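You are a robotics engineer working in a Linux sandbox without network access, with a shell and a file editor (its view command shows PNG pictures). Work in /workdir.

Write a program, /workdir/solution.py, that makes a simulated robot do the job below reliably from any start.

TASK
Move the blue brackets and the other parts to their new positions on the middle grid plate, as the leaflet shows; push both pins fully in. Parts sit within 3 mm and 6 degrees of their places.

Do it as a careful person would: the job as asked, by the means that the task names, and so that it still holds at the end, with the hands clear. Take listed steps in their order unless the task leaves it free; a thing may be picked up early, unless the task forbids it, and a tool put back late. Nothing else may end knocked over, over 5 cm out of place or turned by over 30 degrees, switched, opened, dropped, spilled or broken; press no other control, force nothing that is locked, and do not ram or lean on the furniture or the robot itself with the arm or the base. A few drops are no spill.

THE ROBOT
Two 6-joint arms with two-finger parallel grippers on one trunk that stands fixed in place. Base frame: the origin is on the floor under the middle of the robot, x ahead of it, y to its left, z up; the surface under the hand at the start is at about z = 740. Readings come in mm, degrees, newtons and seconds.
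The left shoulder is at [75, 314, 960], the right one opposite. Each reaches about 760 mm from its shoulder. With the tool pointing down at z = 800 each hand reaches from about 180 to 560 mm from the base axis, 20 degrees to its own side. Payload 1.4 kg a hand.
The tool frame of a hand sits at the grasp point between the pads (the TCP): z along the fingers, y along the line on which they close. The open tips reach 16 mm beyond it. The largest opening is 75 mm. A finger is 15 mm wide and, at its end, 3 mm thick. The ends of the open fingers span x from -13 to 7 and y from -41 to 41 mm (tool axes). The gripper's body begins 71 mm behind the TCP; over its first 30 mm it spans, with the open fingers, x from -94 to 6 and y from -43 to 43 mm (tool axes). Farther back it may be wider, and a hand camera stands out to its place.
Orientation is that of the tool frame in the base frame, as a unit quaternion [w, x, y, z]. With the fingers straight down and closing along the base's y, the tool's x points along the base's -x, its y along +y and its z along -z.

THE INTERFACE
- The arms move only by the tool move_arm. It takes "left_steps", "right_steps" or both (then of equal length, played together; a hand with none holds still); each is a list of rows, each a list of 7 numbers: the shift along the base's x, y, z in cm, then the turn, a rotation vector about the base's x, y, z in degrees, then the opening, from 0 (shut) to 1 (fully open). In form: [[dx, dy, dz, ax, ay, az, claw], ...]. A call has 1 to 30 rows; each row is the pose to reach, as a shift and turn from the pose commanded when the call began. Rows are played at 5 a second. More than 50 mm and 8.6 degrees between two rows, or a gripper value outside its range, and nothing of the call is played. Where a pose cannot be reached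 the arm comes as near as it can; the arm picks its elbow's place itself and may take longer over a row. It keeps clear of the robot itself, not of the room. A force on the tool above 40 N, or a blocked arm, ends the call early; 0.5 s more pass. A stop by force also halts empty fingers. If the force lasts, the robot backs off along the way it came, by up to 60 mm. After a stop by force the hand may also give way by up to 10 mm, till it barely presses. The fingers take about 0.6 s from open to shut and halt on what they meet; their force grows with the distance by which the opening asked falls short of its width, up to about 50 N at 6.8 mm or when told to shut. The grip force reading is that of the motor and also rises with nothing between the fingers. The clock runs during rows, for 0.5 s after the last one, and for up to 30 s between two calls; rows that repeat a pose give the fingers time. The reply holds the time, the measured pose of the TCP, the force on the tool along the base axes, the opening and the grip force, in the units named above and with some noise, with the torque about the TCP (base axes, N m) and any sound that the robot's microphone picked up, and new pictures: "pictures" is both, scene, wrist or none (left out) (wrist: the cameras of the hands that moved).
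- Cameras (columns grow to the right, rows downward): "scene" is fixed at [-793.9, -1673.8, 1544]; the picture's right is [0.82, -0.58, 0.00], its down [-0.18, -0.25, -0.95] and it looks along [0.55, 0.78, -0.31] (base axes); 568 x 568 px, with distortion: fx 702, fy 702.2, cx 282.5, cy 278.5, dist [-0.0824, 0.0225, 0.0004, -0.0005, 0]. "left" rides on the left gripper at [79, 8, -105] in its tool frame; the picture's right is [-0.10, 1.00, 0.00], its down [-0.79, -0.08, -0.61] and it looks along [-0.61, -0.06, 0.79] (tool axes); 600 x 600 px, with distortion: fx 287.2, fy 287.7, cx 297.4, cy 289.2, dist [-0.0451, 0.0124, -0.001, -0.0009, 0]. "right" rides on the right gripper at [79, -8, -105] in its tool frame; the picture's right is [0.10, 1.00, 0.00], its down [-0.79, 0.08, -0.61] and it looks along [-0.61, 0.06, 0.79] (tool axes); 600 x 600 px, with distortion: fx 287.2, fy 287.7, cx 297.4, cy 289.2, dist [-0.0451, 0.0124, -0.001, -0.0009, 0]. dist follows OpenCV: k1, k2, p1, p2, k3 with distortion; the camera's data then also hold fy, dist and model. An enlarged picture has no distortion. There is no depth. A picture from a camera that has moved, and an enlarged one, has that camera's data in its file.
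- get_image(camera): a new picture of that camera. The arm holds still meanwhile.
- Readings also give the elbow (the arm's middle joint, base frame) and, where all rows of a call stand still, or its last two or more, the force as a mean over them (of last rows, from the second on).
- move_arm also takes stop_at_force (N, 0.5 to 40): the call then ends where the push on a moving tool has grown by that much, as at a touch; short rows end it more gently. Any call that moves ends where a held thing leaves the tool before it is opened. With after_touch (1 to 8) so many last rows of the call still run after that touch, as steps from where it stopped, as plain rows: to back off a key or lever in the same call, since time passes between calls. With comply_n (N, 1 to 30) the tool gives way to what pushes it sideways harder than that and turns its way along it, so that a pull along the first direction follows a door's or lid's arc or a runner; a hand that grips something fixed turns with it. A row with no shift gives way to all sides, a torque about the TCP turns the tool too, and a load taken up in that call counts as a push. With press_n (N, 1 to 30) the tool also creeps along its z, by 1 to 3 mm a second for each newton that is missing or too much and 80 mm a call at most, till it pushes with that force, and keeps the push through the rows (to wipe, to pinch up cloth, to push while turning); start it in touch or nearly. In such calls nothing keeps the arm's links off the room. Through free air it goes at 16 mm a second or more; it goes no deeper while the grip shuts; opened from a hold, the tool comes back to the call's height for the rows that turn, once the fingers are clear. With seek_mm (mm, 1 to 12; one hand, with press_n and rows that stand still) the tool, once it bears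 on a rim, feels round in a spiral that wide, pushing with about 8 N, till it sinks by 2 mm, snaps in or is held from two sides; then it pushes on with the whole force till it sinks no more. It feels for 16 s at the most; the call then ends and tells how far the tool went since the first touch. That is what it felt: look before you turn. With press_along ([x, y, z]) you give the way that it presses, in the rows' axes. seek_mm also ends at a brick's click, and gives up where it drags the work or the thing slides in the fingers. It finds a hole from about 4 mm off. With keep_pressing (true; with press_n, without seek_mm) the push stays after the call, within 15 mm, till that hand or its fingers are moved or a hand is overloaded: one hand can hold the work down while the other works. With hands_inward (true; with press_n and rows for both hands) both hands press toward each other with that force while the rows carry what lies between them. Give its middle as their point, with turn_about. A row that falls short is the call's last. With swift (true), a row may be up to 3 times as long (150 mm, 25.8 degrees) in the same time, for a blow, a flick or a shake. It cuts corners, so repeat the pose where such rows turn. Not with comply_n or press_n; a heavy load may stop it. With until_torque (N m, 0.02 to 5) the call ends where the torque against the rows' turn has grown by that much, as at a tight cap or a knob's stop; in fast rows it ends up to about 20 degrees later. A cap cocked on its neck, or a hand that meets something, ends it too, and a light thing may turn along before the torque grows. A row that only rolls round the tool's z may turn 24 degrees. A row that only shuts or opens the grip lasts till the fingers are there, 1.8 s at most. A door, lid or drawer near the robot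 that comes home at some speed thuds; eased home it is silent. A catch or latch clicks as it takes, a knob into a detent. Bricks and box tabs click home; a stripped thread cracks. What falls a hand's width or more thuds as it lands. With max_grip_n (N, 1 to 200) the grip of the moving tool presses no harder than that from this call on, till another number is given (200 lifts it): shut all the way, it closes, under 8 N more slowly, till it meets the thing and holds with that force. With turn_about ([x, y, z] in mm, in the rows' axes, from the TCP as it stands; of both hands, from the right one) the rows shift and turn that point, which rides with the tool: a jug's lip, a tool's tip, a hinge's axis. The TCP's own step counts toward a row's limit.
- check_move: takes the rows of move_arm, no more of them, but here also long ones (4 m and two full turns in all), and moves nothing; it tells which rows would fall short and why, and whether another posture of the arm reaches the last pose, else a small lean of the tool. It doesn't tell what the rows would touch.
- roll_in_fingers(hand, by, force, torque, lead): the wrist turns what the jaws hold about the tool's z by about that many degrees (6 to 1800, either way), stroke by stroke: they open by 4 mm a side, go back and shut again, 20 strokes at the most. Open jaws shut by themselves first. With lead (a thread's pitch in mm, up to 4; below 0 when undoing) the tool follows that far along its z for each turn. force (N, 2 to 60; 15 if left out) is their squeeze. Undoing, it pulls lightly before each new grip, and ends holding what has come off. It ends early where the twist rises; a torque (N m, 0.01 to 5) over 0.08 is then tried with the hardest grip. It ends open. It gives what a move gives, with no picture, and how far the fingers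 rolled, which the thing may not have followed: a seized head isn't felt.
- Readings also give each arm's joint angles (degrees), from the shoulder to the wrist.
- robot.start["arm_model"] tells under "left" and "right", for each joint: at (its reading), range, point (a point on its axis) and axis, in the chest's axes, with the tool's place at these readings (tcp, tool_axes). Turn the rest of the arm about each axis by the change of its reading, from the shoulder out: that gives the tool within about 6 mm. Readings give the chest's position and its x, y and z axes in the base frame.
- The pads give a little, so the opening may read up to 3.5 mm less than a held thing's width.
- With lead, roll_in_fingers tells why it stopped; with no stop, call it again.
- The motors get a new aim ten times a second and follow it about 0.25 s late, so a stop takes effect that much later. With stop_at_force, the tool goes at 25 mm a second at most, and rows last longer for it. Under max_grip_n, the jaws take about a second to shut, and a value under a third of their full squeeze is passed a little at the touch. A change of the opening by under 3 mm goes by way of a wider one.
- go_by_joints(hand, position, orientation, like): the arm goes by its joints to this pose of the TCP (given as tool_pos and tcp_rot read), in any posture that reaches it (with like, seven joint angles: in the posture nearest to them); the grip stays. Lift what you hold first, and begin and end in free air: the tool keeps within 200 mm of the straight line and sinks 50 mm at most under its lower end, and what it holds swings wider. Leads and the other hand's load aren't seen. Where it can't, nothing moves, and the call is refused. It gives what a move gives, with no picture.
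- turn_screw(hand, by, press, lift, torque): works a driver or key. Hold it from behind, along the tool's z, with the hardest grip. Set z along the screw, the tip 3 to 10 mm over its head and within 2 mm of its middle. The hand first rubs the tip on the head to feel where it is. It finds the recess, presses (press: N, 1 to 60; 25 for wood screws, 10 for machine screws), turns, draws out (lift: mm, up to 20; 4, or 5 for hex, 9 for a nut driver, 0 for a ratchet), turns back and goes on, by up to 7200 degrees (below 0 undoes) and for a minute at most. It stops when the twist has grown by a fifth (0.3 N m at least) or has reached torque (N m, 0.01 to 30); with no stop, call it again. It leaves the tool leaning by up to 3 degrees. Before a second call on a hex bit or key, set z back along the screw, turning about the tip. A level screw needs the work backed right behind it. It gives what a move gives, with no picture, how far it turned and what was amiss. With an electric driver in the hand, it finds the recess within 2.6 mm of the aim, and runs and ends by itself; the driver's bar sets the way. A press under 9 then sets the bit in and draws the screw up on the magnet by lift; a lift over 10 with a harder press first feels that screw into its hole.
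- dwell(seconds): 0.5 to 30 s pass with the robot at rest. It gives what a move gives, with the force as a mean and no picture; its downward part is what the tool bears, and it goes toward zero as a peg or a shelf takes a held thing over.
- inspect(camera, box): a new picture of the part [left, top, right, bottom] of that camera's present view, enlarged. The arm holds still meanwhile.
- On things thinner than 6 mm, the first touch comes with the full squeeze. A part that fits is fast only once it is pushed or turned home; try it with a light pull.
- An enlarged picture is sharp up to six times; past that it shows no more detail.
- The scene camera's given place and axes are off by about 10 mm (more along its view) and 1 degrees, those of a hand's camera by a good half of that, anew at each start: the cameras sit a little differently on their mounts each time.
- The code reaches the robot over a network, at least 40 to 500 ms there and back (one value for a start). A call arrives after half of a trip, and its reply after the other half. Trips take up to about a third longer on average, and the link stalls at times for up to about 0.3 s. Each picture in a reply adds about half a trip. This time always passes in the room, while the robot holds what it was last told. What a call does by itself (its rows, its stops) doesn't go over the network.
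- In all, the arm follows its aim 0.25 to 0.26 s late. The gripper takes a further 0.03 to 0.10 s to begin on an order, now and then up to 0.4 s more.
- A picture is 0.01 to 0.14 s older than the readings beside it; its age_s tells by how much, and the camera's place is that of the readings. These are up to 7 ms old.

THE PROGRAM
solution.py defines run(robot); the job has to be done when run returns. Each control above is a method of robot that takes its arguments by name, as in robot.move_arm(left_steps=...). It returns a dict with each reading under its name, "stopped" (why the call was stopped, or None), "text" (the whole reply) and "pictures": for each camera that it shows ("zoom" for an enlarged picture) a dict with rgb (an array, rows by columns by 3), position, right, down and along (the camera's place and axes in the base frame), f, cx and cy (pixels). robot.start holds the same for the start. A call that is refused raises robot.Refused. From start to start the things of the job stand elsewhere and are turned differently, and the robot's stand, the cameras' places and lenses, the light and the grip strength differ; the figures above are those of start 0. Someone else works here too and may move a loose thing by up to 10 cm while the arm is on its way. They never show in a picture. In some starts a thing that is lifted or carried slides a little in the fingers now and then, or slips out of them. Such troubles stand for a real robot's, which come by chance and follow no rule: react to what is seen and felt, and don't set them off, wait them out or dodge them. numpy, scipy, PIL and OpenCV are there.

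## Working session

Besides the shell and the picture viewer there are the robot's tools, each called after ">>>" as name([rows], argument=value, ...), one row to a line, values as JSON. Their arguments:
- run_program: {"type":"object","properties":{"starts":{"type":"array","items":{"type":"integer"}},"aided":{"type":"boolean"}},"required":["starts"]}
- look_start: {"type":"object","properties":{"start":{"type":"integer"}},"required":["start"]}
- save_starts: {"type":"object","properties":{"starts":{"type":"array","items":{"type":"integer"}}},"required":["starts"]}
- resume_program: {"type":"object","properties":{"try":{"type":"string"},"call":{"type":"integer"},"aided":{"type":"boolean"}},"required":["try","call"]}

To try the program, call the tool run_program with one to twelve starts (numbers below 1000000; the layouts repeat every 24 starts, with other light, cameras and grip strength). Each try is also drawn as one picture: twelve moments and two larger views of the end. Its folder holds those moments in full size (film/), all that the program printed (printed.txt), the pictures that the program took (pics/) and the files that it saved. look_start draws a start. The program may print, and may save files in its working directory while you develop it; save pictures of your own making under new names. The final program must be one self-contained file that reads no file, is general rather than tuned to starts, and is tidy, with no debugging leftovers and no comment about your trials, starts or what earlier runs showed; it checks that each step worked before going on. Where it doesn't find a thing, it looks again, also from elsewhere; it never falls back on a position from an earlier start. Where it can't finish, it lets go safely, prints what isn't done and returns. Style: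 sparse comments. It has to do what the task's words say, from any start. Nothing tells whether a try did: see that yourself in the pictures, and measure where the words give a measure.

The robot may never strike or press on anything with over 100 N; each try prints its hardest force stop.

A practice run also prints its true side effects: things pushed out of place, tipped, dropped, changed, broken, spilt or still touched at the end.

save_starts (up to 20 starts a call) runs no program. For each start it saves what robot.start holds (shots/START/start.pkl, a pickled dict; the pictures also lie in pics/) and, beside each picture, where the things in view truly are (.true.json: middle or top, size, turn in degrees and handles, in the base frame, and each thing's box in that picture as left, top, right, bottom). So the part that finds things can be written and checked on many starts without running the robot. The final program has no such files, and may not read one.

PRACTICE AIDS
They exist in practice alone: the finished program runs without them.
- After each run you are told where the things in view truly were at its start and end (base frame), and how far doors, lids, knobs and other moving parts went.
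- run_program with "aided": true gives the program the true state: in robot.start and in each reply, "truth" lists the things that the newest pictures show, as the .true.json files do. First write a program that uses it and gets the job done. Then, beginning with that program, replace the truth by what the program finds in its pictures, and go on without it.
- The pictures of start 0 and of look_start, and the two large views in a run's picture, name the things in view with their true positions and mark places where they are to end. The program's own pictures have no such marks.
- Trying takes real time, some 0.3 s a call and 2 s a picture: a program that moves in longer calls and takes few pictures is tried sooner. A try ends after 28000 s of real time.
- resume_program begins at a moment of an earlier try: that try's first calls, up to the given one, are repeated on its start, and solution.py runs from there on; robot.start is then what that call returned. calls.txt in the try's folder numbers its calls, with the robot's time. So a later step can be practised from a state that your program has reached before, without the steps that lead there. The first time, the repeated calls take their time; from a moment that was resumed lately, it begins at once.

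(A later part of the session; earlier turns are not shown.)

```bash
cd /workdir; ls runs/004_start0 runs/004_start0/pics; grep -v -E "^(left_|chest)" runs/004_start0/printed.txt | head -90; cat runs/004_start0/calls.txt
```

```text
runs/004_start0:
calls.txt
film
film.png
pics
printed.txt
solution.py

runs/004_start0/pics:
000_left.json
000_left.png
000_right.json
000_right.png
000_scene.json
000_scene.png
001_right.json
001_right.png
002_right.json
002_right.png
003_right.json
003_right.png
005_right.json
005_right.png
006_zoom.json
006_zoom.png
007_right.json
007_right.png
008_zoom.json
008_zoom.png
009_right.json
009_right.png
011_left.json
011_left.png
012_left.json
012_left.png
013_zoom.json
013_zoom.png
right [ 400. -200.  930.] -> t: 2.5
right_tool_pos: [399.9, -200.5, 931.3]
right_tcp_rot: [0.001, -0.003, 1.0, 0.0]
right_contact_force: [-4.0, -1.1, -1.3]
right_ft_torque: [0.0, -0.05, 0.05]
right_gripper_width: 74.8
right_finger_force: 0.2
right_joint angles: [14.6, 28.3, 0.0, 80.3, 71.4, 90.0, 14.2]
right_elbow: [200.9, -259.9, 1193.5]
right joints allow a turn about the tool's z of: [100.0, -140.0]
right [ 450. -200.  870.] -> t: 4.2
right_tool_pos: [449.8, -200.0, 871.2]
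right_tcp_rot: [0.001, 0.002, 1.0, 0.0]
right_contact_force: [-4.3, -1.1, -0.6]
right_ft_torque: [0.02, 0.0, -0.01]
right_gripper_width: 74.8
right_finger_force: 0.0
right_joint angles: [13.0, 42.0, 0.0, 71.9, 66.0, 90.0, 13.1]
right_elbow: [254.6, -255.8, 1155.8]
right joints allow a turn about the tool's z of: [100.0, -130.0]
right [450.   0. 900.] -> t: 6.3
right_tool_pos: [488.3, -19.2, 893.7]
right_tcp_rot: [0.085, -0.003, 0.995, 0.054]
right_contact_force: [-6.6, -3.1, -2.9]
right_ft_torque: [0.41, -0.77, 0.06]
right_gripper_width: 74.8
right_finger_force: 0.1
right_joint angles: [30.7, 62.6, 0.0, 28.6, 77.3, 89.7, 30.4]
right_elbow: [279.2, -166.9, 1083.4]
right hand out of reach, approached as far as the arm can: row 5 (row 5: joint 4 at its end (1 is at the shoulder); short by 11.0 mm and 0.0 degrees)
right joints allow a turn about the tool's z of: [80.0, 0.0]
right [520.   0. 930.] -> t: 8.4
right_tool_pos: [517.9, -43.1, 923.6]
right_tcp_rot: [0.3, 0.001, 0.954, 0.002]
right_contact_force: [3.0, 2.4, 0.6]
right_ft_torque: [0.01, 0.06, -0.06]
right_gripper_width: 74.8
right_finger_force: 0.0
right_joint angles: [32.7, 38.6, 0.0, 69.1, 41.7, 107.9, 27.9]
right_elbow: [216.5, -200.5, 1164.6]
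right joints allow a turn about the tool's z of: [90.0, -150.0]
right [520.   0. 900.] -> t: 10.4
right_tool_pos: [517.8, -43.8, 890.4]
right_tcp_rot: [0.459, 0.0, 0.889, 0.002]
right_contact_force: [0.4, 0.9, 0.7]
right_ft_torque: [0.0, 0.07, -0.04]
right_gripper_width: 74.8
right_finger_force: 0.0
right_joint angles: [36.3, 30.1, 0.0, 101.2, 0.0, 118.7, 23.1]
right_elbow: [185.6, -208.8, 1185.9]
right joints allow a turn about the tool's z of: [90.0, -140.0]
right [ 400. -350.  900.] -> t: 14.1
right_tool_pos: [400.7, -393.4, 893.6]
right_tcp_rot: [0.004, 0.003, 1.0, 0.002]
right_contact_force: [-2.6, 1.1, 0.0]
right_ft_torque: [-0.03, 0.02, -0.02]
right_gripper_width: 74.8
right_finger_force: 0.0
right_joint angles: [-13.8, 29.2, 0.0, 87.5, 63.1, 89.7, -13.5]
right_elbow: [204.2, -331.9, 1191.5]
right joints allow a turn about the tool's z of: [140.0, -100.0]
left [420. 450. 900.] -> t: 16.4
right_tool_pos: [400.8, -393.6, 893.6]
right_tcp_rot: [0.004, 0.003, 1.0, 0.002]
right_contact_force: [-2.3, 1.2, -0.3]
right_ft_torque: [0.0, 0.0, -0.05]
right_gripper_width: 74.8
right_finger_force: 0.0
right_joint angles: [-13.8, 29.2, 0.0, 87.4, 63.1, 89.7, -13.5]
right_elbow: [204.9, -334.8, 1189.1]
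left joints allow a turn about the tool's z of: [100.0, -140.0]
left [480. 290. 900.] -> t: 18.5
right_tool_pos: [400.9, -393.5, 893.6]
right_tcp_rot: [0.004, 0.003, 1.0, 0.002]
right_contact_force: [-1.9, 1.9, 0.4]
right_ft_torque: [-0.02, -0.04, 0.0]
right_gripper_width: 74.8
right_finger_force: 0.2
right_joint angles: [-13.8, 29.2, 0.0, 87.4, 63.1, 89.7, -13.5]
right_elbow: [204.9, -334.8, 1189.1]
left joints allow a turn about the tool's z of: [120.0, -120.0]
1 2.5 s move_arm
2 4.2 s move_arm
3 6.3 s move_arm
4 8.4 s move_arm
5 8.8 s inspect
6 10.4 s move_arm
7 10.8 s inspect
8 14.1 s move_arm
9 16.4 s move_arm
10 18.5 s move_arm
11 18.8 s inspect
```

View /workdir/runs/004_start0/film.png

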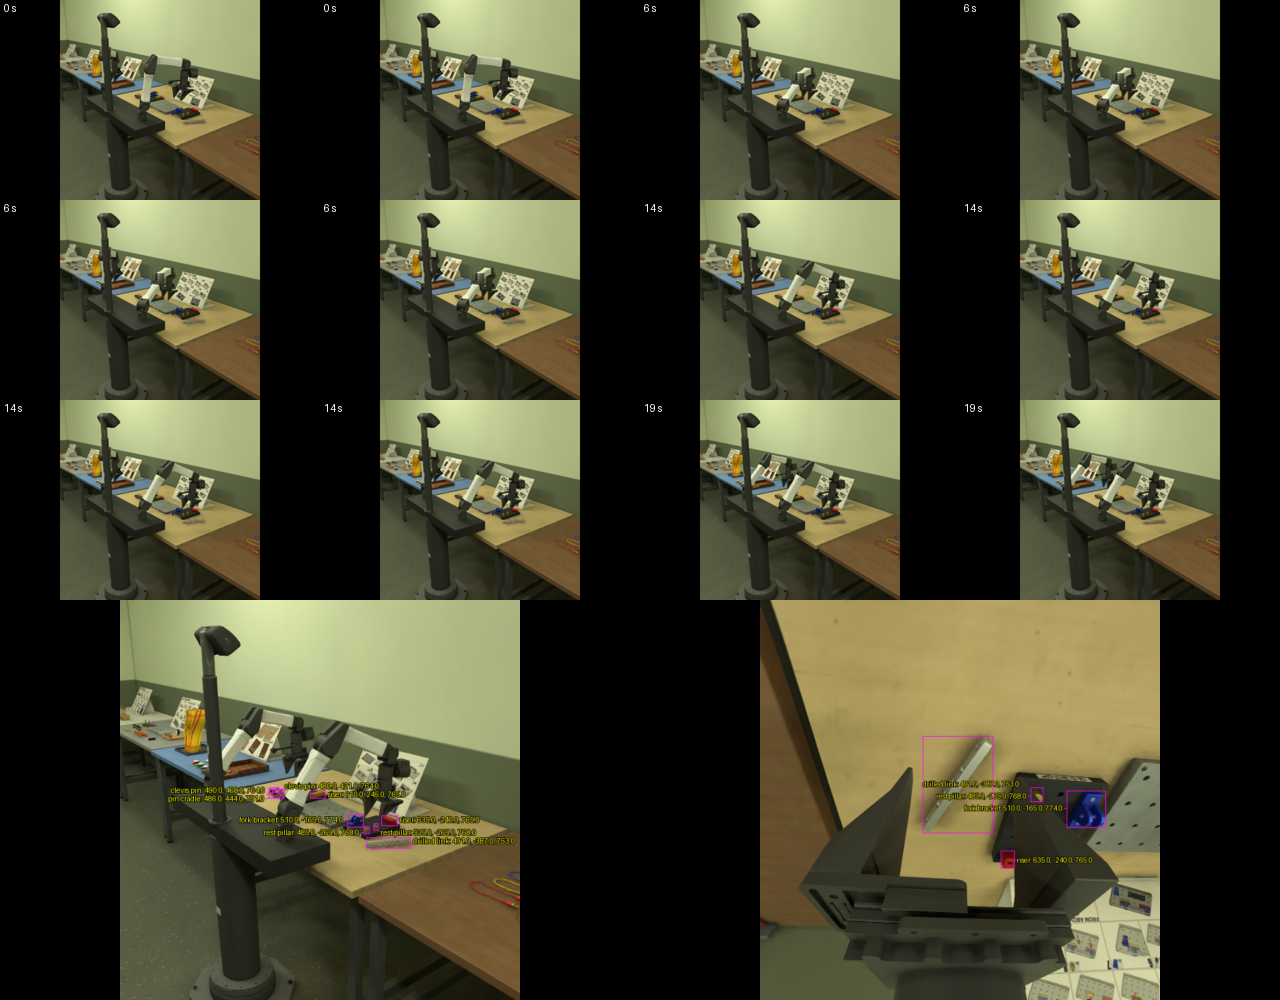

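View /workdir/runs/004_start0/pics/005_right.png

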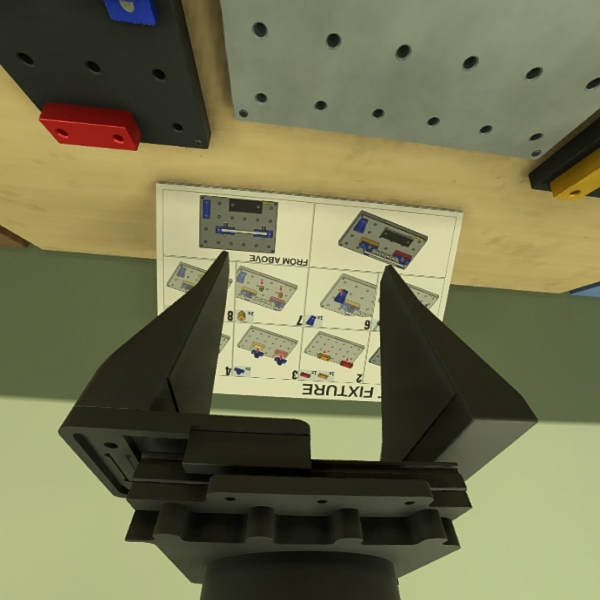

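View /workdir/runs/004_start0/pics/002_right.png

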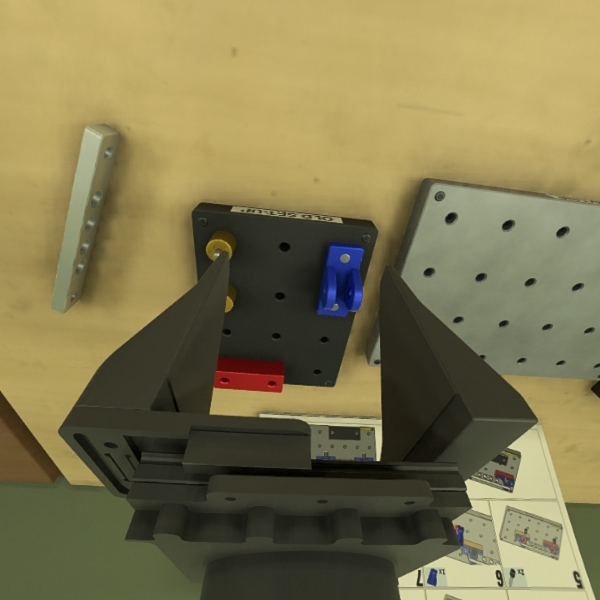

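View /workdir/runs/004_start0/pics/013_zoom.png

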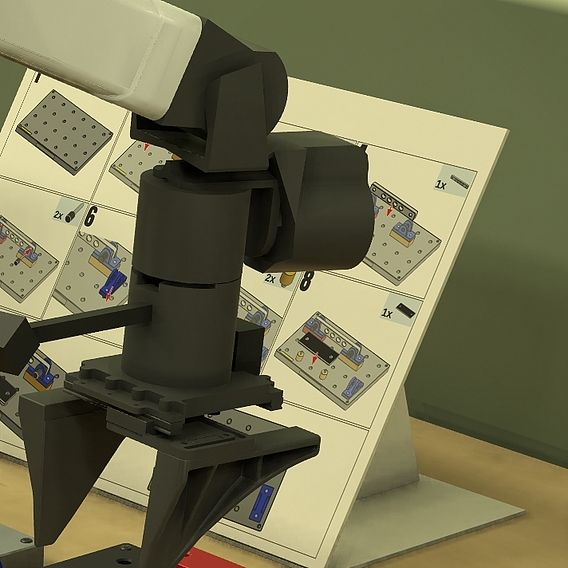

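View /workdir/runs/004_start0/pics/011_left.png

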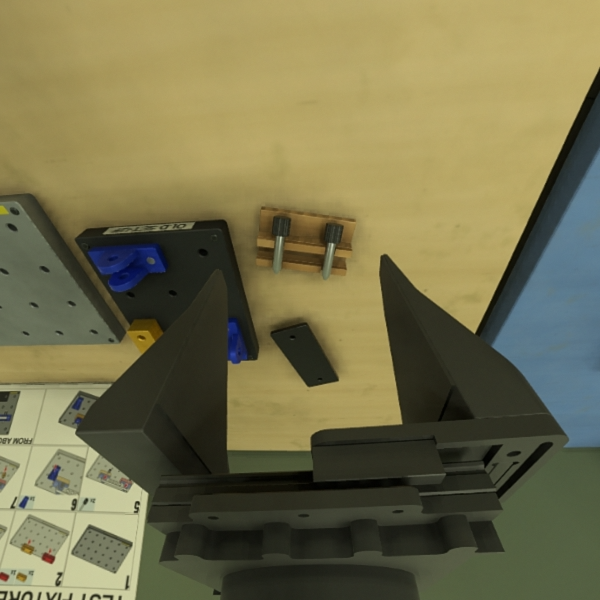

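```bash
cd /workdir; python3 -c "
from PIL import Image
a=Image.open('runs/004_start0/pics/007_right.png').rotate(180);b=Image.open('runs/004_start0/pics/008_zoom.png').rotate(180)
print(a.size,b.size)
c=Image.new('RGB',(1200,600));c.paste(a,(0,0));c.paste(b,(600,0));c.save('pics/a.png')"; cat runs/004_start0/pics/008_zoom.json runs/004_start0/pics/007_right.json
```

```text
(600, 600) (600, 600)
{"position": [386.0, -51.9, 886.4], "right": [-0.0577, 0.9955, -0.0759], "down": [-0.0442, 0.0733, 0.9963], "along": [0.9974, 0.0609, 0.0398], "f": 559.9, "cx": 293.9, "cy": 378.7, "age_s": 0.071}{"position": [386.1, -51.9, 886.4], "right": [-0.0577, 0.9955, -0.0761], "down": [-0.0439, 0.0735, 0.9963], "along": [0.9974, 0.0608, 0.0395], "f": 287.2, "cx": 297.4, "cy": 289.2, "fy": 287.7, "dist": [-0.0451, 0.0124, -0.001, -0.0009, 0], "model": "radial", "age_s": 0.071}
```

View /workdir/pics/a.png

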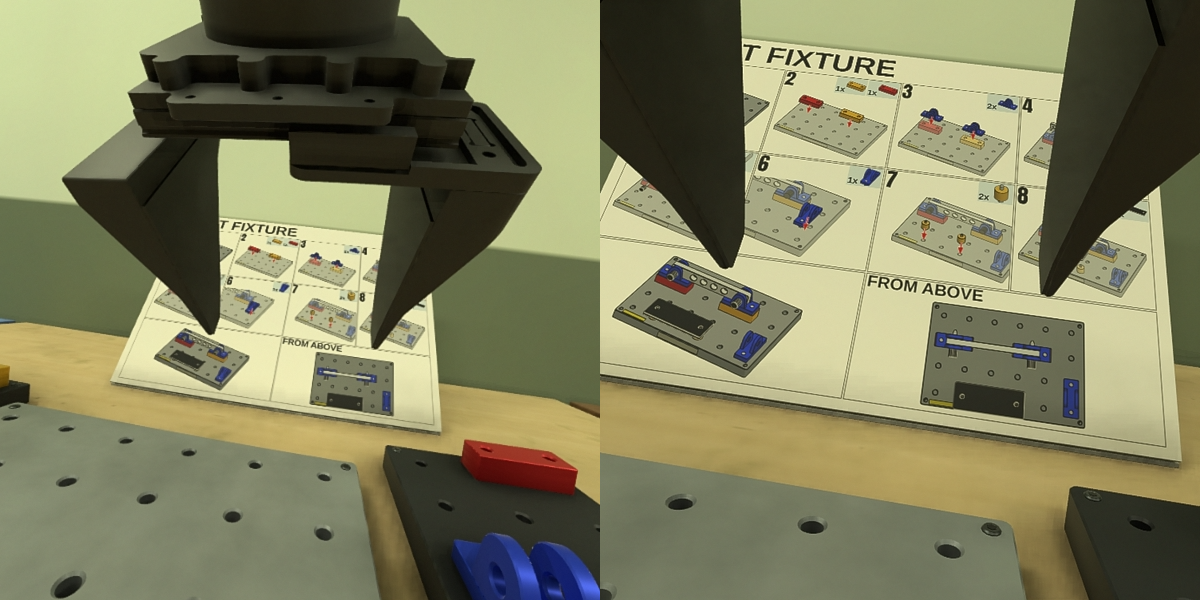

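```bash
cd /workdir; cat > solution.py <<'EOF'
import numpy as np, pickle, cv2
from scipy.spatial.transform import Rotation as Rot

def quat_R(q): return Rot.from_quat([q[1],q[2],q[3],q[0]]).as_matrix()
DOWN=np.diag([-1.,1,-1])
def Rz(a): return Rot.from_euler('z',a,degrees=True).as_matrix()
def Ry(a): return Rot.from_euler('y',a,degrees=True).as_matrix()

def run(robot):
    st=robot.start
    cmd={h:[np.array(st[h+'_tool_pos']),quat_R(st[h+'_tcp_rot'])] for h in('left','right')}
    def go(h,p,R,claw=1,pics='wrist'):
        p=np.array(p,float)
        d=p-cmd[h][0]; rv=Rot.from_matrix(R@cmd[h][1].T).as_rotvec(degrees=True)
        n=int(max(1,np.ceil(np.linalg.norm(d)/35),np.ceil(np.linalg.norm(rv)/7)))
        rows=[[*(d*k/n/10),*(rv*k/n),claw] for k in range(1,n+1)]
        rows.append(rows[-1])
        r=robot.move_arm(**{h+'_steps':[list(map(float,x)) for x in rows]},pictures=pics)
        cmd[h]=[p,R]
        print(h,p,r[h+'_tool_pos'],r['stopped'])
        return r
    r=go('right',[450,-200,1000],Ry(-40)@DOWN,pics='none')
    r=go('right',[600,20,1010],Ry(-58)@DOWN)
    for b in [[130,10,450,330]]:
        robot.inspect(camera='right',box=b)
    for y in (50,140,200):
        for x in (170,250,330):
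            robot.inspect(camera='right',box=[x,y,x+110,y+110])
EOF
```

```text
(no output)
```

>>> run_program(starts=[0])

```text
start 0: the program ran to its end; ended at 9 s after 12 calls; force stops 0; side effects: none; picture: runs/005_start0/film.png
truly, at the start (base frame, mm): fork bracket middle [485.0, 270.0, 774.0], turned -90.0 degrees; fork bracket middle [510.0, -165.0, 774.0], turned 0.0 degrees; fork bracket middle [610.0, 345.0, 774.0], turned 0.0 degrees; riser middle [635.0, -240.0, 765.0], turned -90.0 degrees; riser middle [610.0, 245.0, 765.0], turned 0.0 degrees; rest pillar middle [485.0, -265.0, 768.0], turned -90.0 degrees; rest pillar middle [535.0, -265.0, 768.0], turned -90.0 degrees; test strip middle [664.0, 437.0, 755.0], turned 19.0 degrees; drilled link middle [491.0, -387.0, 753.0], turned -26.0 degrees; clevis pin middle [490.0, 468.0, 764.0], turned -102.0 degrees; clevis pin middle [480.0, 421.0, 764.0], turned -102.0 degrees; pin cradle middle [486.0, 444.0, 751.0], turned -102.0 degrees
truly, at the end (base frame, mm): fork bracket middle [485.0, 270.0, 774.0], turned -90.0 degrees; fork bracket middle [510.0, -165.0, 774.0], turned 0.0 degrees; fork bracket middle [610.0, 345.0, 774.0], turned 0.0 degrees; riser middle [635.0, -240.0, 765.0], turned -90.0 degrees; riser middle [610.0, 245.0, 765.0], turned 0.0 degrees; rest pillar middle [485.0, -265.0, 768.0], turned -90.0 degrees; rest pillar middle [535.0, -265.0, 768.0], turned -90.0 degrees; test strip middle [664.0, 437.0, 755.0], turned 19.0 degrees; drilled link middle [491.0, -387.0, 753.0], turned -26.0 degrees; clevis pin middle [490.0, 468.0, 764.0], turned -102.0 degrees; clevis pin middle [480.0, 421.0, 764.0], turned -102.0 degrees; leaflet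 middle [837.0, -16.0, 873.0], turned -89.0 degrees; pin cradle middle [486.0, 444.0, 751.0], turned -102.0 degrees
right [ 450. -200. 1000.] [448.9, -200.3, 1000.9] None
right [ 600.   20. 1010.] [599.2, 20.7, 1009.9] None
```

```bash
cd /workdir; ls runs/005_start0/pics; cat > mont.py <<'EOF'
import sys
from PIL import Image
def mont(files,out,cols=2,rot=180,size=None):
    ims=[Image.open(f).convert('RGB').rotate(rot) if isinstance(f,str) else f for f in files]
    if size: ims=[i.resize((size,size),Image.LANCZOS) for i in ims]
    w=max(i.size[0] for i in ims);h=max(i.size[1] for i in ims)
    rows=(len(ims)+cols-1)//cols
    c=Image.new('RGB',(w*cols,h*rows))
    for k,i in enumerate(ims): c.paste(i,(w*(k%cols),h*(k//cols)))
    c.save(out)
if __name__=='__main__':
    a=sys.argv[1:]
    mont(a[4:],a[0],int(a[1]),int(a[2]),int(a[3]) or None)
EOF
python3 mont.py pics/a.png 2 180 0 runs/005_start0/pics/002_right.png runs/005_start0/pics/003_zoom.png
```

```text
000_left.json
000_left.png
000_right.json
000_right.png
000_scene.json
000_scene.png
002_right.json
002_right.png
004_zoom.json
004_zoom.png
005_zoom.json
005_zoom.png
006_zoom.json
006_zoom.png
007_zoom.json
007_zoom.png
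008_zoom.json
008_zoom.png
009_zoom.json
009_zoom.png
010_zoom.json
010_zoom.png
011_zoom.json
011_zoom.png
012_zoom.json
012_zoom.png
013_zoom.json
013_zoom.pngTraceback (most recent call last):
  File "/workdir/mont.py", line 13, in <module>
    mont(a[4:],a[0],int(a[1]),int(a[2]),int(a[3]) or None)
    ~~~~^^^^^^^^^^^^^^^^^^^^^^^^^^^^^^^^^^^^^^^^^^^^^^^^^^
  File "/workdir/mont.py", line 4, in mont
    ims=[Image.open(f).convert('RGB').rotate(rot) if isinstance(f,str) else f for f in files]
         ~~~~~~~~~~^^^
    fp = builtins.open(filename, "rb")
FileNotFoundError: [Errno 2] No such file or directory: 'runs/005_start0/pics/003_zoom.png'
```

View /workdir/pics/a.png

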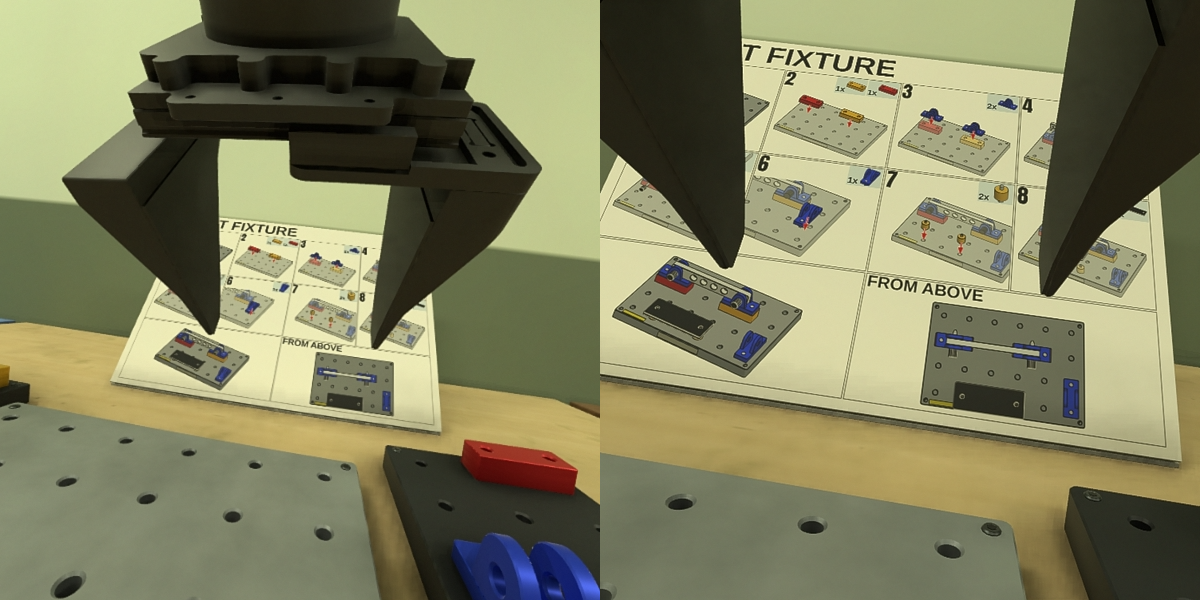

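```bash
cd /workdir; python3 mont.py pics/a.png 2 180 0 runs/005_start0/pics/002_right.png runs/005_start0/pics/004_zoom.png; P=runs/005_start0/pics; python3 mont.py pics/b.png 3 180 0 $P/013_zoom.png $P/012_zoom.png $P/011_zoom.png $P/010_zoom.png $P/009_zoom.png $P/008_zoom.png $P/007_zoom.png $P/006_zoom.png $P/005_zoom.png
```

```text
(no output)
```

View /workdir/pics/a.png

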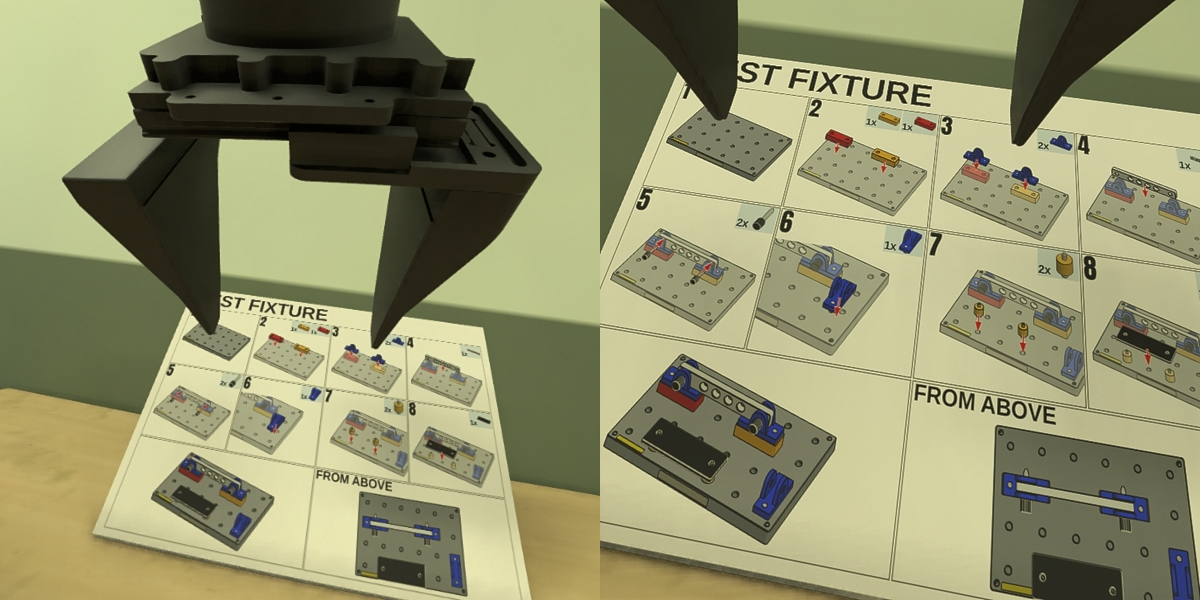

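View /workdir/pics/b.png

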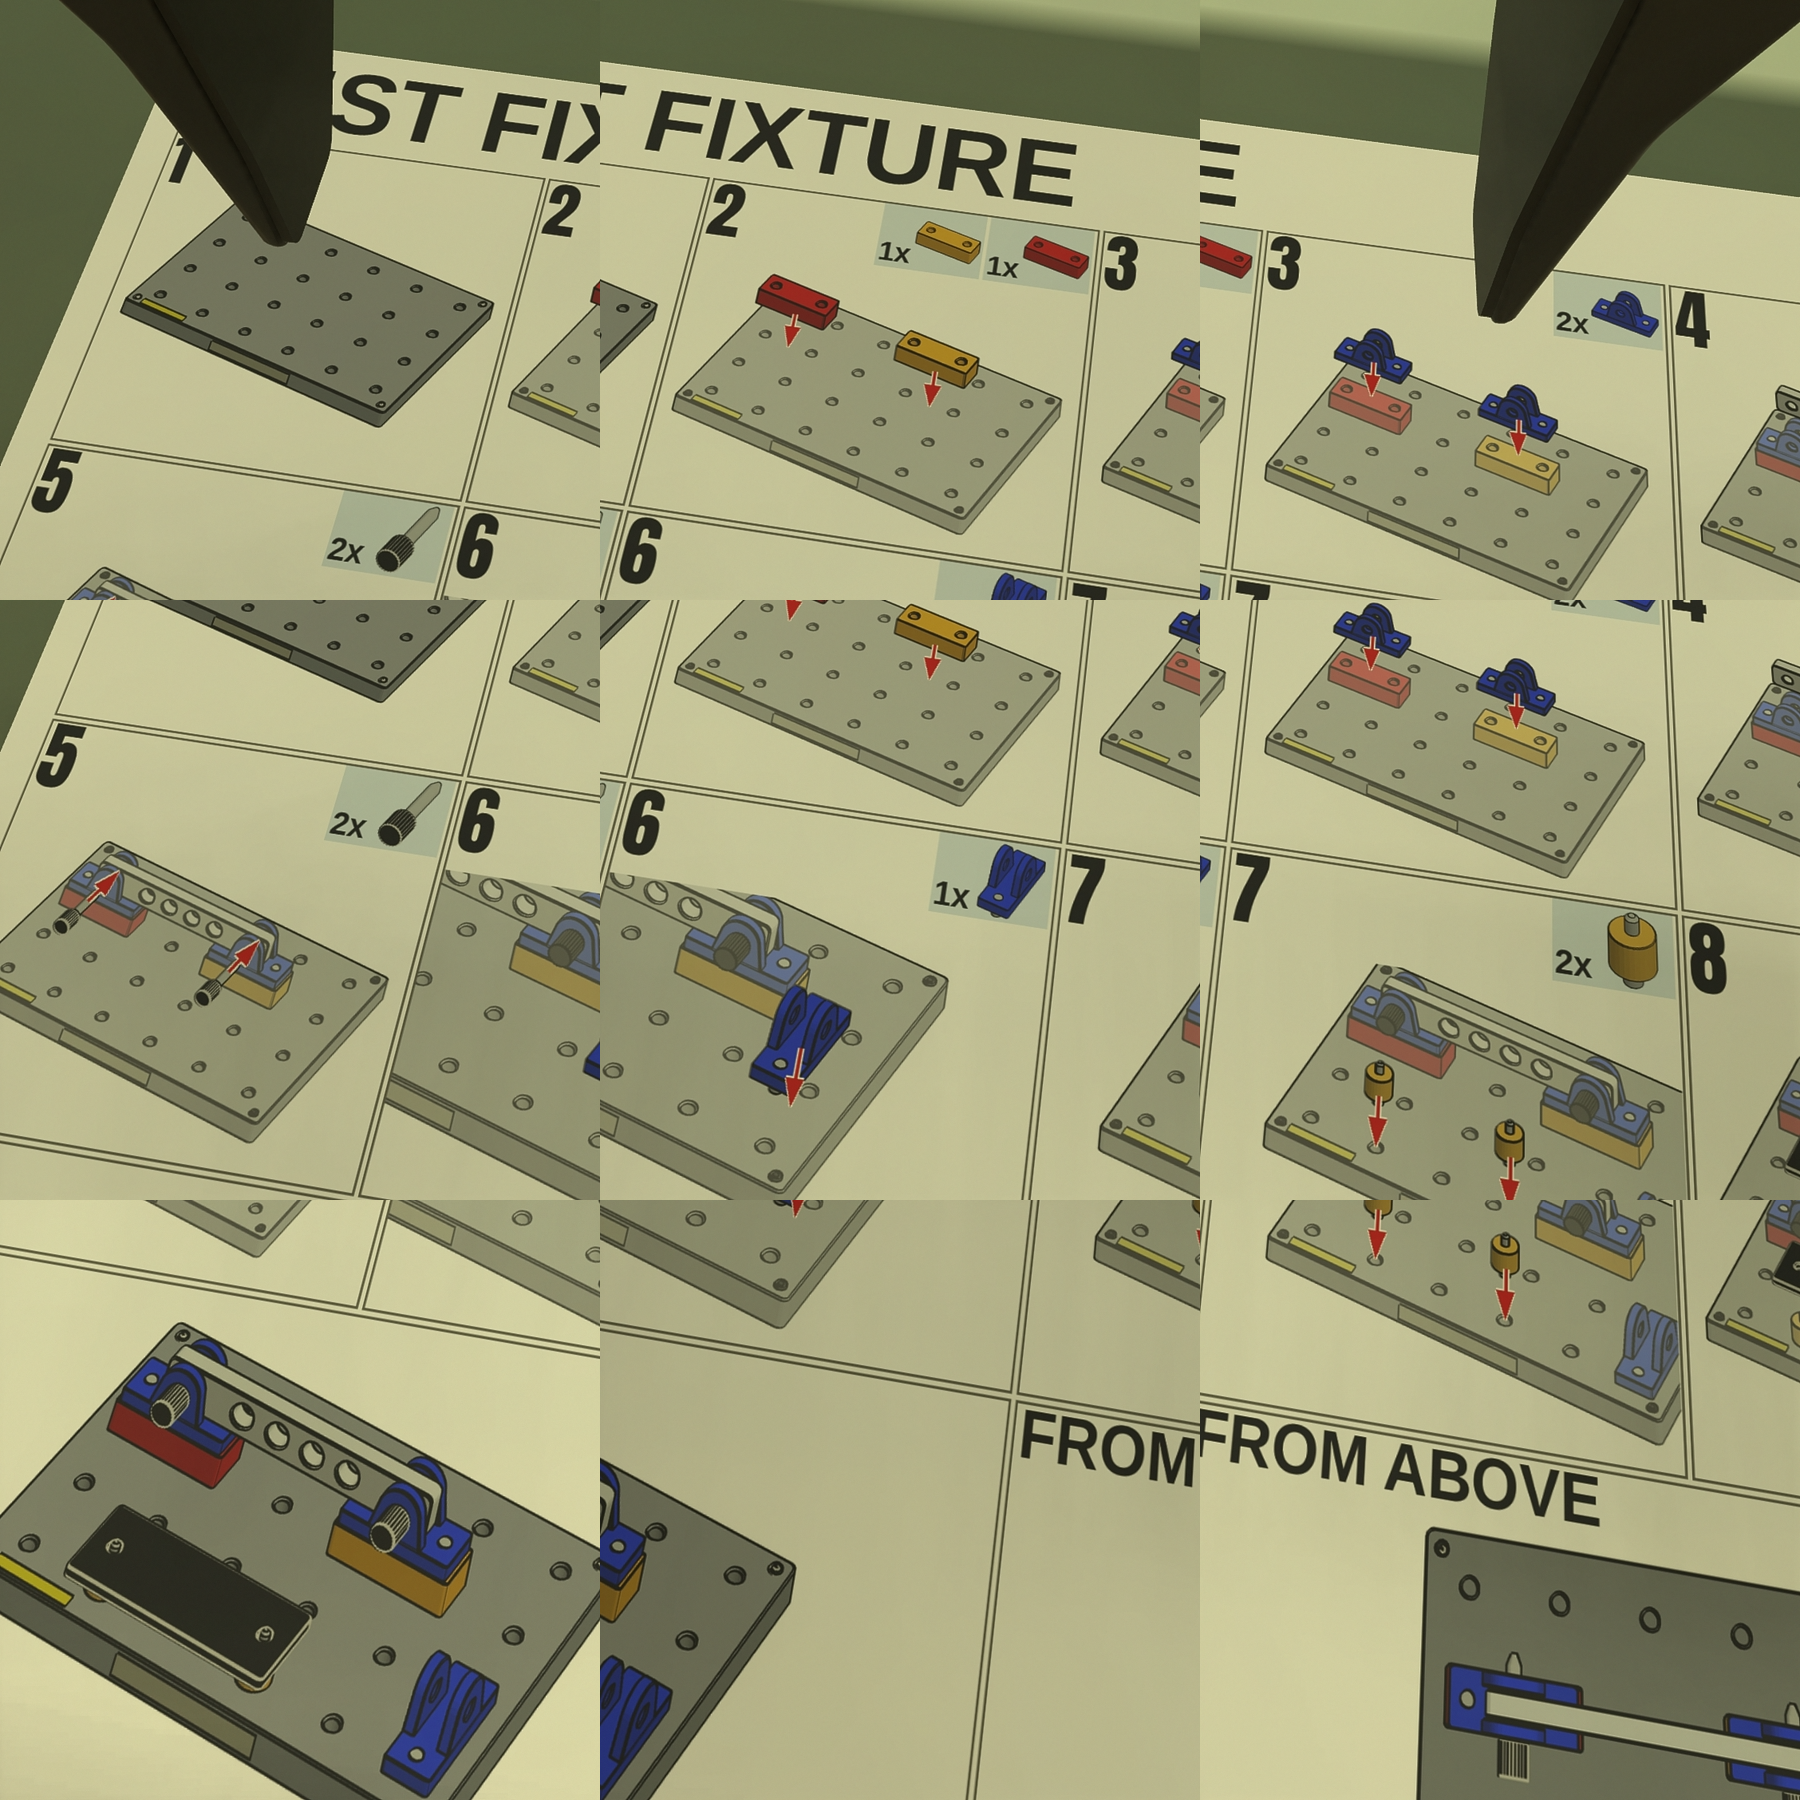

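```bash
cd /workdir; cat > kin.py <<'EOF'
import numpy as np, pickle
from scipy.spatial.transform import Rotation as Rot
def rv(v): return Rot.from_rotvec(v,degrees=True).as_matrix()
def Rx(a): return rv([a,0,0])
def Ry(a): return rv([0,a,0])
def Rz(a): return rv([0,0,a])
DOWN=np.diag([-1.,1,-1])
def quat_R(q): return Rot.from_quat([q[1],q[2],q[3],q[0]]).as_matrix()
IDX=[0,1,3,4,5,6]
class Kin:
    def __init__(s,m,chest=(0,0,960)):
        s.at=np.array(m['at'])[IDX]; s.rng=np.array(m['range'])[IDX]
        s.pt=np.array(m['point'])[IDX]+chest; s.ax=np.array(m['axis'])[IDX]; s.ax/=np.linalg.norm(s.ax,axis=1)[:,None]
        s.tcp=np.array(m['tcp'])+chest; s.R=Rot.from_matrix(np.array(m['tool_axes']).T).as_matrix()
    def fk(s,q,full=False):
        R=np.eye(3);t=np.zeros(3);P=[];A=[]
        for i in range(6):
            P.append(R@s.pt[i]+t);A.append(R@s.ax[i])
            Ri=rv(s.ax[i]*(q[i]-s.at[i])); ti=s.pt[i]-Ri@s.pt[i]
            t=R@ti+t;R=R@Ri
        p=R@s.tcp+t;Rt=R@s.R
        return (p,Rt,np.array(P),np.array(A)) if full else (p,Rt)
    def ik(s,p,R,q0=None,it=60):
        q=s.at.copy() if q0 is None else np.array(q0,float)
        for _ in range(it):
            pp,RR,P,A=s.fk(q,True)
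            e=np.r_[p-pp,200*Rot.from_matrix(R@RR.T).as_rotvec()]
            if np.linalg.norm(e)<.01:break
            J=np.r_[np.cross(A,pp-P).T,200*A.T]
            d=np.degrees(np.linalg.solve(J.T@J+30*np.eye(6),J.T@e))
            q=q+d*min(1,15/np.abs(d).max()); q[2]=max(q[2],14.5)
        return q,np.linalg.norm(e)
st=pickle.load(open('/workdir/shots/0/start.pkl','rb'))
K={h:Kin(st['arm_model'][h]) for h in('left','right')}
EOF
cat > t1.py <<'EOF'
from kin import *
np.set_printoptions(precision=0,suppress=True,linewidth=200)
for h in K:
    m=K[h]; print(h,[round(np.linalg.norm(m.pt[i+1]-m.pt[i]),1) for i in range(5)])
def show(name,h,p):
    print('==',name,h,p)
    for yaw in (90,-90):
        for th in (-50,-40,-30,-20,-10,0,10,20,30,40,50):
            R=Rz(yaw)@Ry(-th)@DOWN
            q,e=K[h].ik(np.array(p,float),R)
            ok=np.all((q>K[h].rng[:,0])&(q<K[h].rng[:,1]))
            if e<25: print('  yaw',yaw,'lean',th,q,'err %.1f'%e,'' if ok else 'LIMIT')
show('red tgt','left',[585,140,778])
show('red tgt','left',[585,160,778])
show('yel tgt','left',[585,-10,778])
show('yel tgt','left',[585,10,778])
show('yel tgt','right',[585,-10,778])
show('yel tgt','right',[585,-30,778])
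show('link','left',[585,90,810])
show('link','right',[585,40,810])
EOF
python3 t1.py
```

```text
left [np.float64(45.5), np.float64(264.0), np.float64(252.3), np.float64(83.8), np.float64(53.0)]
right [np.float64(45.5), np.float64(264.0), np.float64(252.2), np.float64(83.9), np.float64(53.0)]
== red tgt left [585, 140, 778]
  yaw 90 lean -50 [ 0. 83. 37. 60. 40. 91.] err 0.0 
  yaw 90 lean -40 [ 2. 78. 40. 60. 50. 93.] err 0.0 
  yaw 90 lean -30 [ 4. 76. 39. 62. 60. 95.] err 0.0 
  yaw 90 lean -20 [ 7. 75. 36. 66. 70. 97.] err 0.0 
  yaw 90 lean -10 [  9.  78.  28.  73.  80. 100.] err 0.0 
  yaw -90 lean 30 [ 12.  76.  29.  68.  61. -76.] err 0.0 
  yaw -90 lean 40 [  9.  73.  39.  61.  51. -78.] err 0.0 
  yaw -90 lean 50 [  7.  72.  43.  57.  40. -80.] err 0.0 
== red tgt left [585, 160, 778]
  yaw 90 lean -50 [-2. 85. 33. 65. 40. 87.] err 0.0 
  yaw 90 lean -40 [-0. 79. 38. 63. 50. 90.] err 0.0 
  yaw 90 lean -30 [ 2. 76. 39. 64. 60. 92.] err 0.0 
  yaw 90 lean -20 [ 5. 75. 37. 66. 70. 95.] err 0.0 
  yaw 90 lean -10 [ 7. 76. 32. 71. 80. 97.] err 0.0 
  yaw 90 lean 0 [ 10.  84.  14.  83.  90. 100.] err 6.0 
  yaw -90 lean 20 [ 13.  83.  14.  79.  71. -76.] err 7.6 
  yaw -90 lean 30 [ 10.  74.  33.  67.  61. -78.] err 0.0 
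  yaw -90 lean 40 [  7.  72.  39.  63.  50. -81.] err 0.0 
  yaw -90 lean 50 [  4.  73.  42.  60.  40. -83.] err 0.0 
== yel tgt left [585, -10, 778]
  yaw 90 lean -50 [ 16.  83.  38.  41.  43. 115.] err 0.0 
  yaw 90 lean -40 [ 18.  85.  26.  54.  52. 113.] err 0.0 
  yaw -90 lean 50 [ 22.  87.  14.  55.  45. -58.] err 0.9 
== yel tgt left [585, 10, 778]
  yaw 90 lean -50 [ 14.  81.  40.  42.  42. 112.] err 0.0 
  yaw 90 lean -40 [ 16.  82.  33.  53.  52. 110.] err 0.0 
  yaw 90 lean -30 [ 18.  90.  14.  68.  62. 111.] err 19.3 
  yaw -90 lean 50 [ 20.  79.  30.  49.  44. -61.] err 0.0 
== yel tgt right [585, -10, 778]
  yaw 90 lean 50 [ 20.  79.  29.  49.  44. -61.] err 0.0 
  yaw -90 lean -50 [ 14.  81.  40.  42.  42. 112.] err 0.0 
  yaw -90 lean -40 [ 16.  82.  32.  53.  52. 110.] err 0.0 
  yaw -90 lean -30 [ 18.  90.  14.  68.  62. 111.] err 19.8 
== yel tgt right [585, -30, 778]
  yaw 90 lean 50 [ 18.  76.  35.  48.  43. -63.] err 0.0 
  yaw -90 lean -50 [ 12.  80.  42.  43.  42. 109.] err 0.0 
  yaw -90 lean -40 [ 14.  80.  36.  52.  51. 108.] err 0.0 
  yaw -90 lean -30 [ 16.  84.  24.  64.  61. 108.] err 0.0 
== link left [585, 90, 810]
  yaw 90 lean -50 [ 6. 76. 44. 54. 40. 99.] err 0.0 
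  yaw 90 lean -40 [  8.  74.  41.  59.  50. 100.] err 0.0 
  yaw 90 lean -30 [ 10.  74.  35.  65.  60. 101.] err 0.0 
  yaw 90 lean -20 [ 12.  79.  21.  75.  70. 103.] err 0.0 
  yaw -90 lean 40 [ 15.  75.  26.  67.  52. -71.] err 0.0 
  yaw -90 lean 50 [ 12.  70.  40.  56.  41. -72.] err 0.0 
== link right [585, 40, 810]
  yaw -90 lean -50 [ 19.  82.  33.  44.  44. 119.] err 0.0 LIMIT
```

```bash
cd /workdir; cat > devlib.py <<'EOF'
import numpy as np, pickle, cv2
from scipy.spatial.transform import Rotation as Rot
def rv(v): return Rot.from_rotvec(v,degrees=True).as_matrix()
def Rx(a): return rv([a,0,0])
def Ry(a): return rv([0,a,0])
def Rz(a): return rv([0,0,a])
DOWN=np.diag([-1.,1,-1])
def quat_R(q): return Rot.from_quat([q[1],q[2],q[3],q[0]]).as_matrix()
def ori(yaw,lean): return Rz(yaw)@Ry(-lean)@DOWN
class Dev:
    def __init__(s,robot):
        s.r=robot; s.last=robot.start; s.log=[]; s.claw={'left':1,'right':1}
    def pose(s,h): return np.array(s.last[h+'_tool_pos']),quat_R(s.last[h+'_tcp_rot'])
    def keep(s,tag,r):
        s.log.append((tag,{k:v for k,v in r.items()})); return r
    def go(s,h,p,R,claw=None,pics='none',tag='',step=35,**kw):
        if claw is not None: s.claw[h]=claw
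        p0,R0=s.pose(h); d=np.array(p,float)-p0; w=Rot.from_matrix(R@R0.T).as_rotvec(degrees=True)
        n=int(max(1,np.ceil(np.linalg.norm(d)/step),np.ceil(np.linalg.norm(w)/7)))
        rows=[[*(d*k/n/10),*(w*k/n),s.claw[h]] for k in range(1,n+1)]
        rows.append(rows[-1])
        r=s.r.move_arm(**{h+'_steps':[list(map(float,x)) for x in rows]},pictures=pics,**kw)
        s.last=r
        print(tag,h,np.round(p,1),r[h+'_tool_pos'],r[h+'_joint angles'],r[h+'_contact_force'],r[h+'_gripper_width'],r['stopped'],[l for l in r['text'].split('\n') if 'reach' in l])
        return s.keep(tag,r)
    def zoom(s,h,P,half,tag=''):
        c=s.last['pictures'].get(h) or s.pic
        s.pic=c
        R=np.array([c['right'],c['down'],c['along']]); x=R@(np.array(P)-c['position'])
        u=x[:2]/x[2]*c['f']+[c['cx'],c['cy']]; k=half/x[2]*c['f']
        u=np.clip(u,k,600-k)
        return s.box(h,[u[0]-k,u[1]-k,u[0]+k,u[1]+k],tag)
    def box(s,h,b,tag=''):
        return s.keep(tag,s.r.inspect(camera=h,box=[int(v) for v in b]))
    def save(s): pickle.dump(s.log,open('log.pkl','wb'))
EOF
cat devlib.py > solution.py; cat >> solution.py <<'EOF'
def run(robot):
    d=Dev(robot)
    try:
        d.go('right',[430,-230,930],ori(0,0))
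        d.go('right',[560,-210,870],ori(0,10),pics='wrist',tag='rp')
        d.zoom('right',[510,-165,775],55,'br');d.zoom('right',[510,-265,775],55,'pil')
        d.go('right',[660,-210,860],ori(0,25),pics='wrist',tag='rp2')
        d.zoom('right',[635,-240,775],55,'red')
        d.go('right',[570,-100,930],ori(20,20))
        d.go('right',[590,0,900],ori(20,28),pics='wrist',tag='mid')
        d.go('right',[620,20,960],ori(0,35),pics='wrist',tag='mid2')
        d.go('right',[500,-100,930],ori(30,10))
        d.go('right',[500,-180,860],ori(80,10),pics='wrist',tag='rside')
        d.zoom('right',[510,-165,775],55,'br');d.zoom('right',[510,-265,775],55,'pil')
        d.go('right',[480,-330,860],ori(75,15),pics='wrist',tag='link')
        d.zoom('right',[491,-387,753],110,'link')
        d.go('right',[400,-330,930],ori(0,0))
        d.go('left',[430,450,900],ori(0,0))
        d.go('left',[520,450,840],ori(0,10),pics='wrist',tag='pins')
        d.zoom('left',[486,444,760],60,'pins')
        d.go('left',[480,420,830],ori(-80,15),pics='wrist',tag='pins2')
        d.zoom('left',[486,444,760],60,'pins')
        d.go('left',[500,420,880],ori(0,15))
        d.go('left',[680,440,850],ori(15,35),pics='wrist',tag='strip')
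        d.zoom('left',[664,437,755],70,'strip')
        d.go('left',[560,290,860],ori(0,15),pics='wrist',tag='lp')
        d.zoom('left',[485,270,775],50,'br')
        d.go('left',[500,120,900],ori(-20,10),pics='wrist',tag='midl')
        for yaw,lean,p,h in [(90,-40,[585,-10,778],'left'),(90,-40,[585,10,778],'left'),(90,-30,[585,140,778],'left'),(90,-10,[585,140,778],'left')]:
            p0,R0=d.pose(h);w=Rot.from_matrix(ori(yaw,lean)@R0.T).as_rotvec(degrees=True)
            r=robot.check_move(left_steps=[[*map(float,(np.array(p)-p0)/10),*map(float,w),1]])
            print(r['text'])
    finally: d.save()
EOF
```

```text
(no output)
```

>>> run_program(starts=[0], aided=true)

```text
start 0: the program ran to its end; ended at 44 s after 31 calls; force stops 4, the hardest at 40 N; side effects: none; picture: runs/006_start0/film.png
truly, at the start (base frame, mm): fork bracket middle [485.0, 270.0, 774.0], turned -90.0 degrees; fork bracket middle [510.0, -165.0, 774.0], turned 0.0 degrees; fork bracket middle [610.0, 345.0, 774.0], turned 0.0 degrees; riser middle [635.0, -240.0, 765.0], turned -90.0 degrees; riser middle [610.0, 245.0, 765.0], turned 0.0 degrees; rest pillar middle [485.0, -265.0, 768.0], turned -90.0 degrees; rest pillar middle [535.0, -265.0, 768.0], turned -90.0 degrees; test strip middle [664.0, 437.0, 755.0], turned 19.0 degrees; drilled link middle [491.0, -387.0, 753.0], turned -26.0 degrees; clevis pin middle [490.0, 468.0, 764.0], turned -102.0 degrees; clevis pin middle [480.0, 421.0, 764.0], turned -102.0 degrees; pin cradle middle [486.0, 444.0, 751.0], turned -102.0 degrees
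truly, at the end (base frame, mm): fork bracket middle [485.0, 270.0, 774.0], turned -90.0 degrees; fork bracket middle [510.0, -165.0, 774.0], turned 0.0 degrees; fork bracket middle [610.0, 345.0, 774.0], turned 0.0 degrees; riser middle [635.0, -240.0, 765.0], turned -90.0 degrees; riser middle [610.0, 245.0, 765.0], turned 0.0 degrees; rest pillar middle [485.0, -265.0, 768.0], turned -90.0 degrees; rest pillar middle [535.0, -265.0, 768.0], turned -90.0 degrees; test strip middle [664.0, 437.0, 755.0], turned 19.0 degrees; drilled link middle [491.0, -387.0, 753.0], turned -26.0 degrees; clevis pin middle [490.0, 468.0, 764.0], turned -102.0 degrees; clevis pin middle [480.0, 421.0, 764.0], turned -102.0 degrees; pin cradle middle [486.0, 444.0, 751.0], turned -102.0 degrees; leaflet middle [837.0, -16.0, 873.0], turned -89.0 degrees
(row 3: the arm can't take that pose from this posture; short by 34.0 mm and 3.0 degrees)"]
mid2 right [620  20 960] [537.1, -120.5, 800.2] [20.6, 73.5, 0.0, 28.2, 71.7, 92.1, 8.6] [0.2, 0.2, -1.6] 74.8 stopped in row 2 (right hand): the force on the tool passed its limit at 40 N (the readings are from after the stop); the commanded pose is now the measured one ["right hand out of reach, approached as far as the arm can: row 1 (row 1: the arm can't take that pose from this posture; short by 10.0 mm and 1.0 degrees)"]
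 right [ 500 -100  930] [527.4, -90.8, 935.2] [24.3, 57.4, 0.0, 28.9, 76.5, 89.3, -5.1] [-4.7, -2.1, -3.0] 74.8 None []
rside right [ 500 -180  860] [475.5, -188.7, 858.1] [18.7, 42.8, 0.0, 73.0, 63.2, 86.1, -61.4] [3.8, 1.7, 0.1] 74.8 None []
link right [ 480 -330  860] [482.1, -332.0, 862.3] [-4.2, 35.9, 0.0, 82.9, 58.0, 75.7, -78.6] [-2.7, 0.5, -0.1] 74.8 None []
 right [ 400 -330  930] [398.9, -327.0, 927.9] [-4.2, 25.0, 0.0, 85.8, 68.7, 89.5, -4.9] [2.4, 0.1, 0.7] 74.8 None []
 left [430 450 900] [430.2, 448.0, 898.4] [-19.6, 39.5, 0.0, 69.9, 70.4, 90.1, -19.9] [0.7, -0.7, 0.2] 75.0 None []
pins left [520 450 840] [517.3, 452.5, 841.7] [-17.9, 54.1, 0.0, 56.3, 60.3, 86.9, -17.7] [-3.9, -1.5, 0.0] 75.0 None []
pins2 left [480 420 830] [482.8, 419.7, 828.7] [-15.9, 43.6, 0.0, 77.8, 60.3, 75.0, -95.5] [3.4, 1.2, -1.0] 75.0 None []
 left [500 420 880] [498.6, 419.3, 878.4] [-15.2, 39.5, 0.0, 73.7, 52.6, 86.0, -15.3] [-0.2, 0.9, -1.2] 75.0 None []
strip left [680 440 850] [661.0, 437.8, 854.5] [-12.8, 74.2, 0.0, 18.7, 53.9, 90.4, 0.4] [1.7, 0.4, 0.1] 75.0 None ['left hand out of reach, approached as far as the arm can: row 6 (row 6: the arm is stretched; short by 19.0 mm and 2.0 degrees)']
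lp left [560 290 860] [562.2, 290.3, 858.6] [1.2, 52.4, 0.0, 55.7, 56.4, 90.7, 1.5] [4.2, 0.2, -0.5] 75.0 None []
midl left [500 120 900] [498.6, 121.7, 902.6] [22.0, 50.2, 0.0, 49.6, 70.1, 90.3, 1.9] [-0.3, -0.4, 0.1] 75.0 None []
left hand would fall short: row 1 (row 1: joint 4 at its end (1 is at the shoulder); short by 172.0 mm and 100.0 degrees; another posture of the arm reaches the last pose)
left hand would fall short: row 1 (row 1: joint 4 at its end (1 is at the shoulder); short by 159.0 mm and 99.0 degrees; another posture of the arm reaches the last pose)
left hand would fall short: row 1 (row 1: joint 4 at its end (1 is at the shoulder); short by 108.0 mm and 81.0 degrees; another posture of the arm reaches the last pose)
every row is in reach
```

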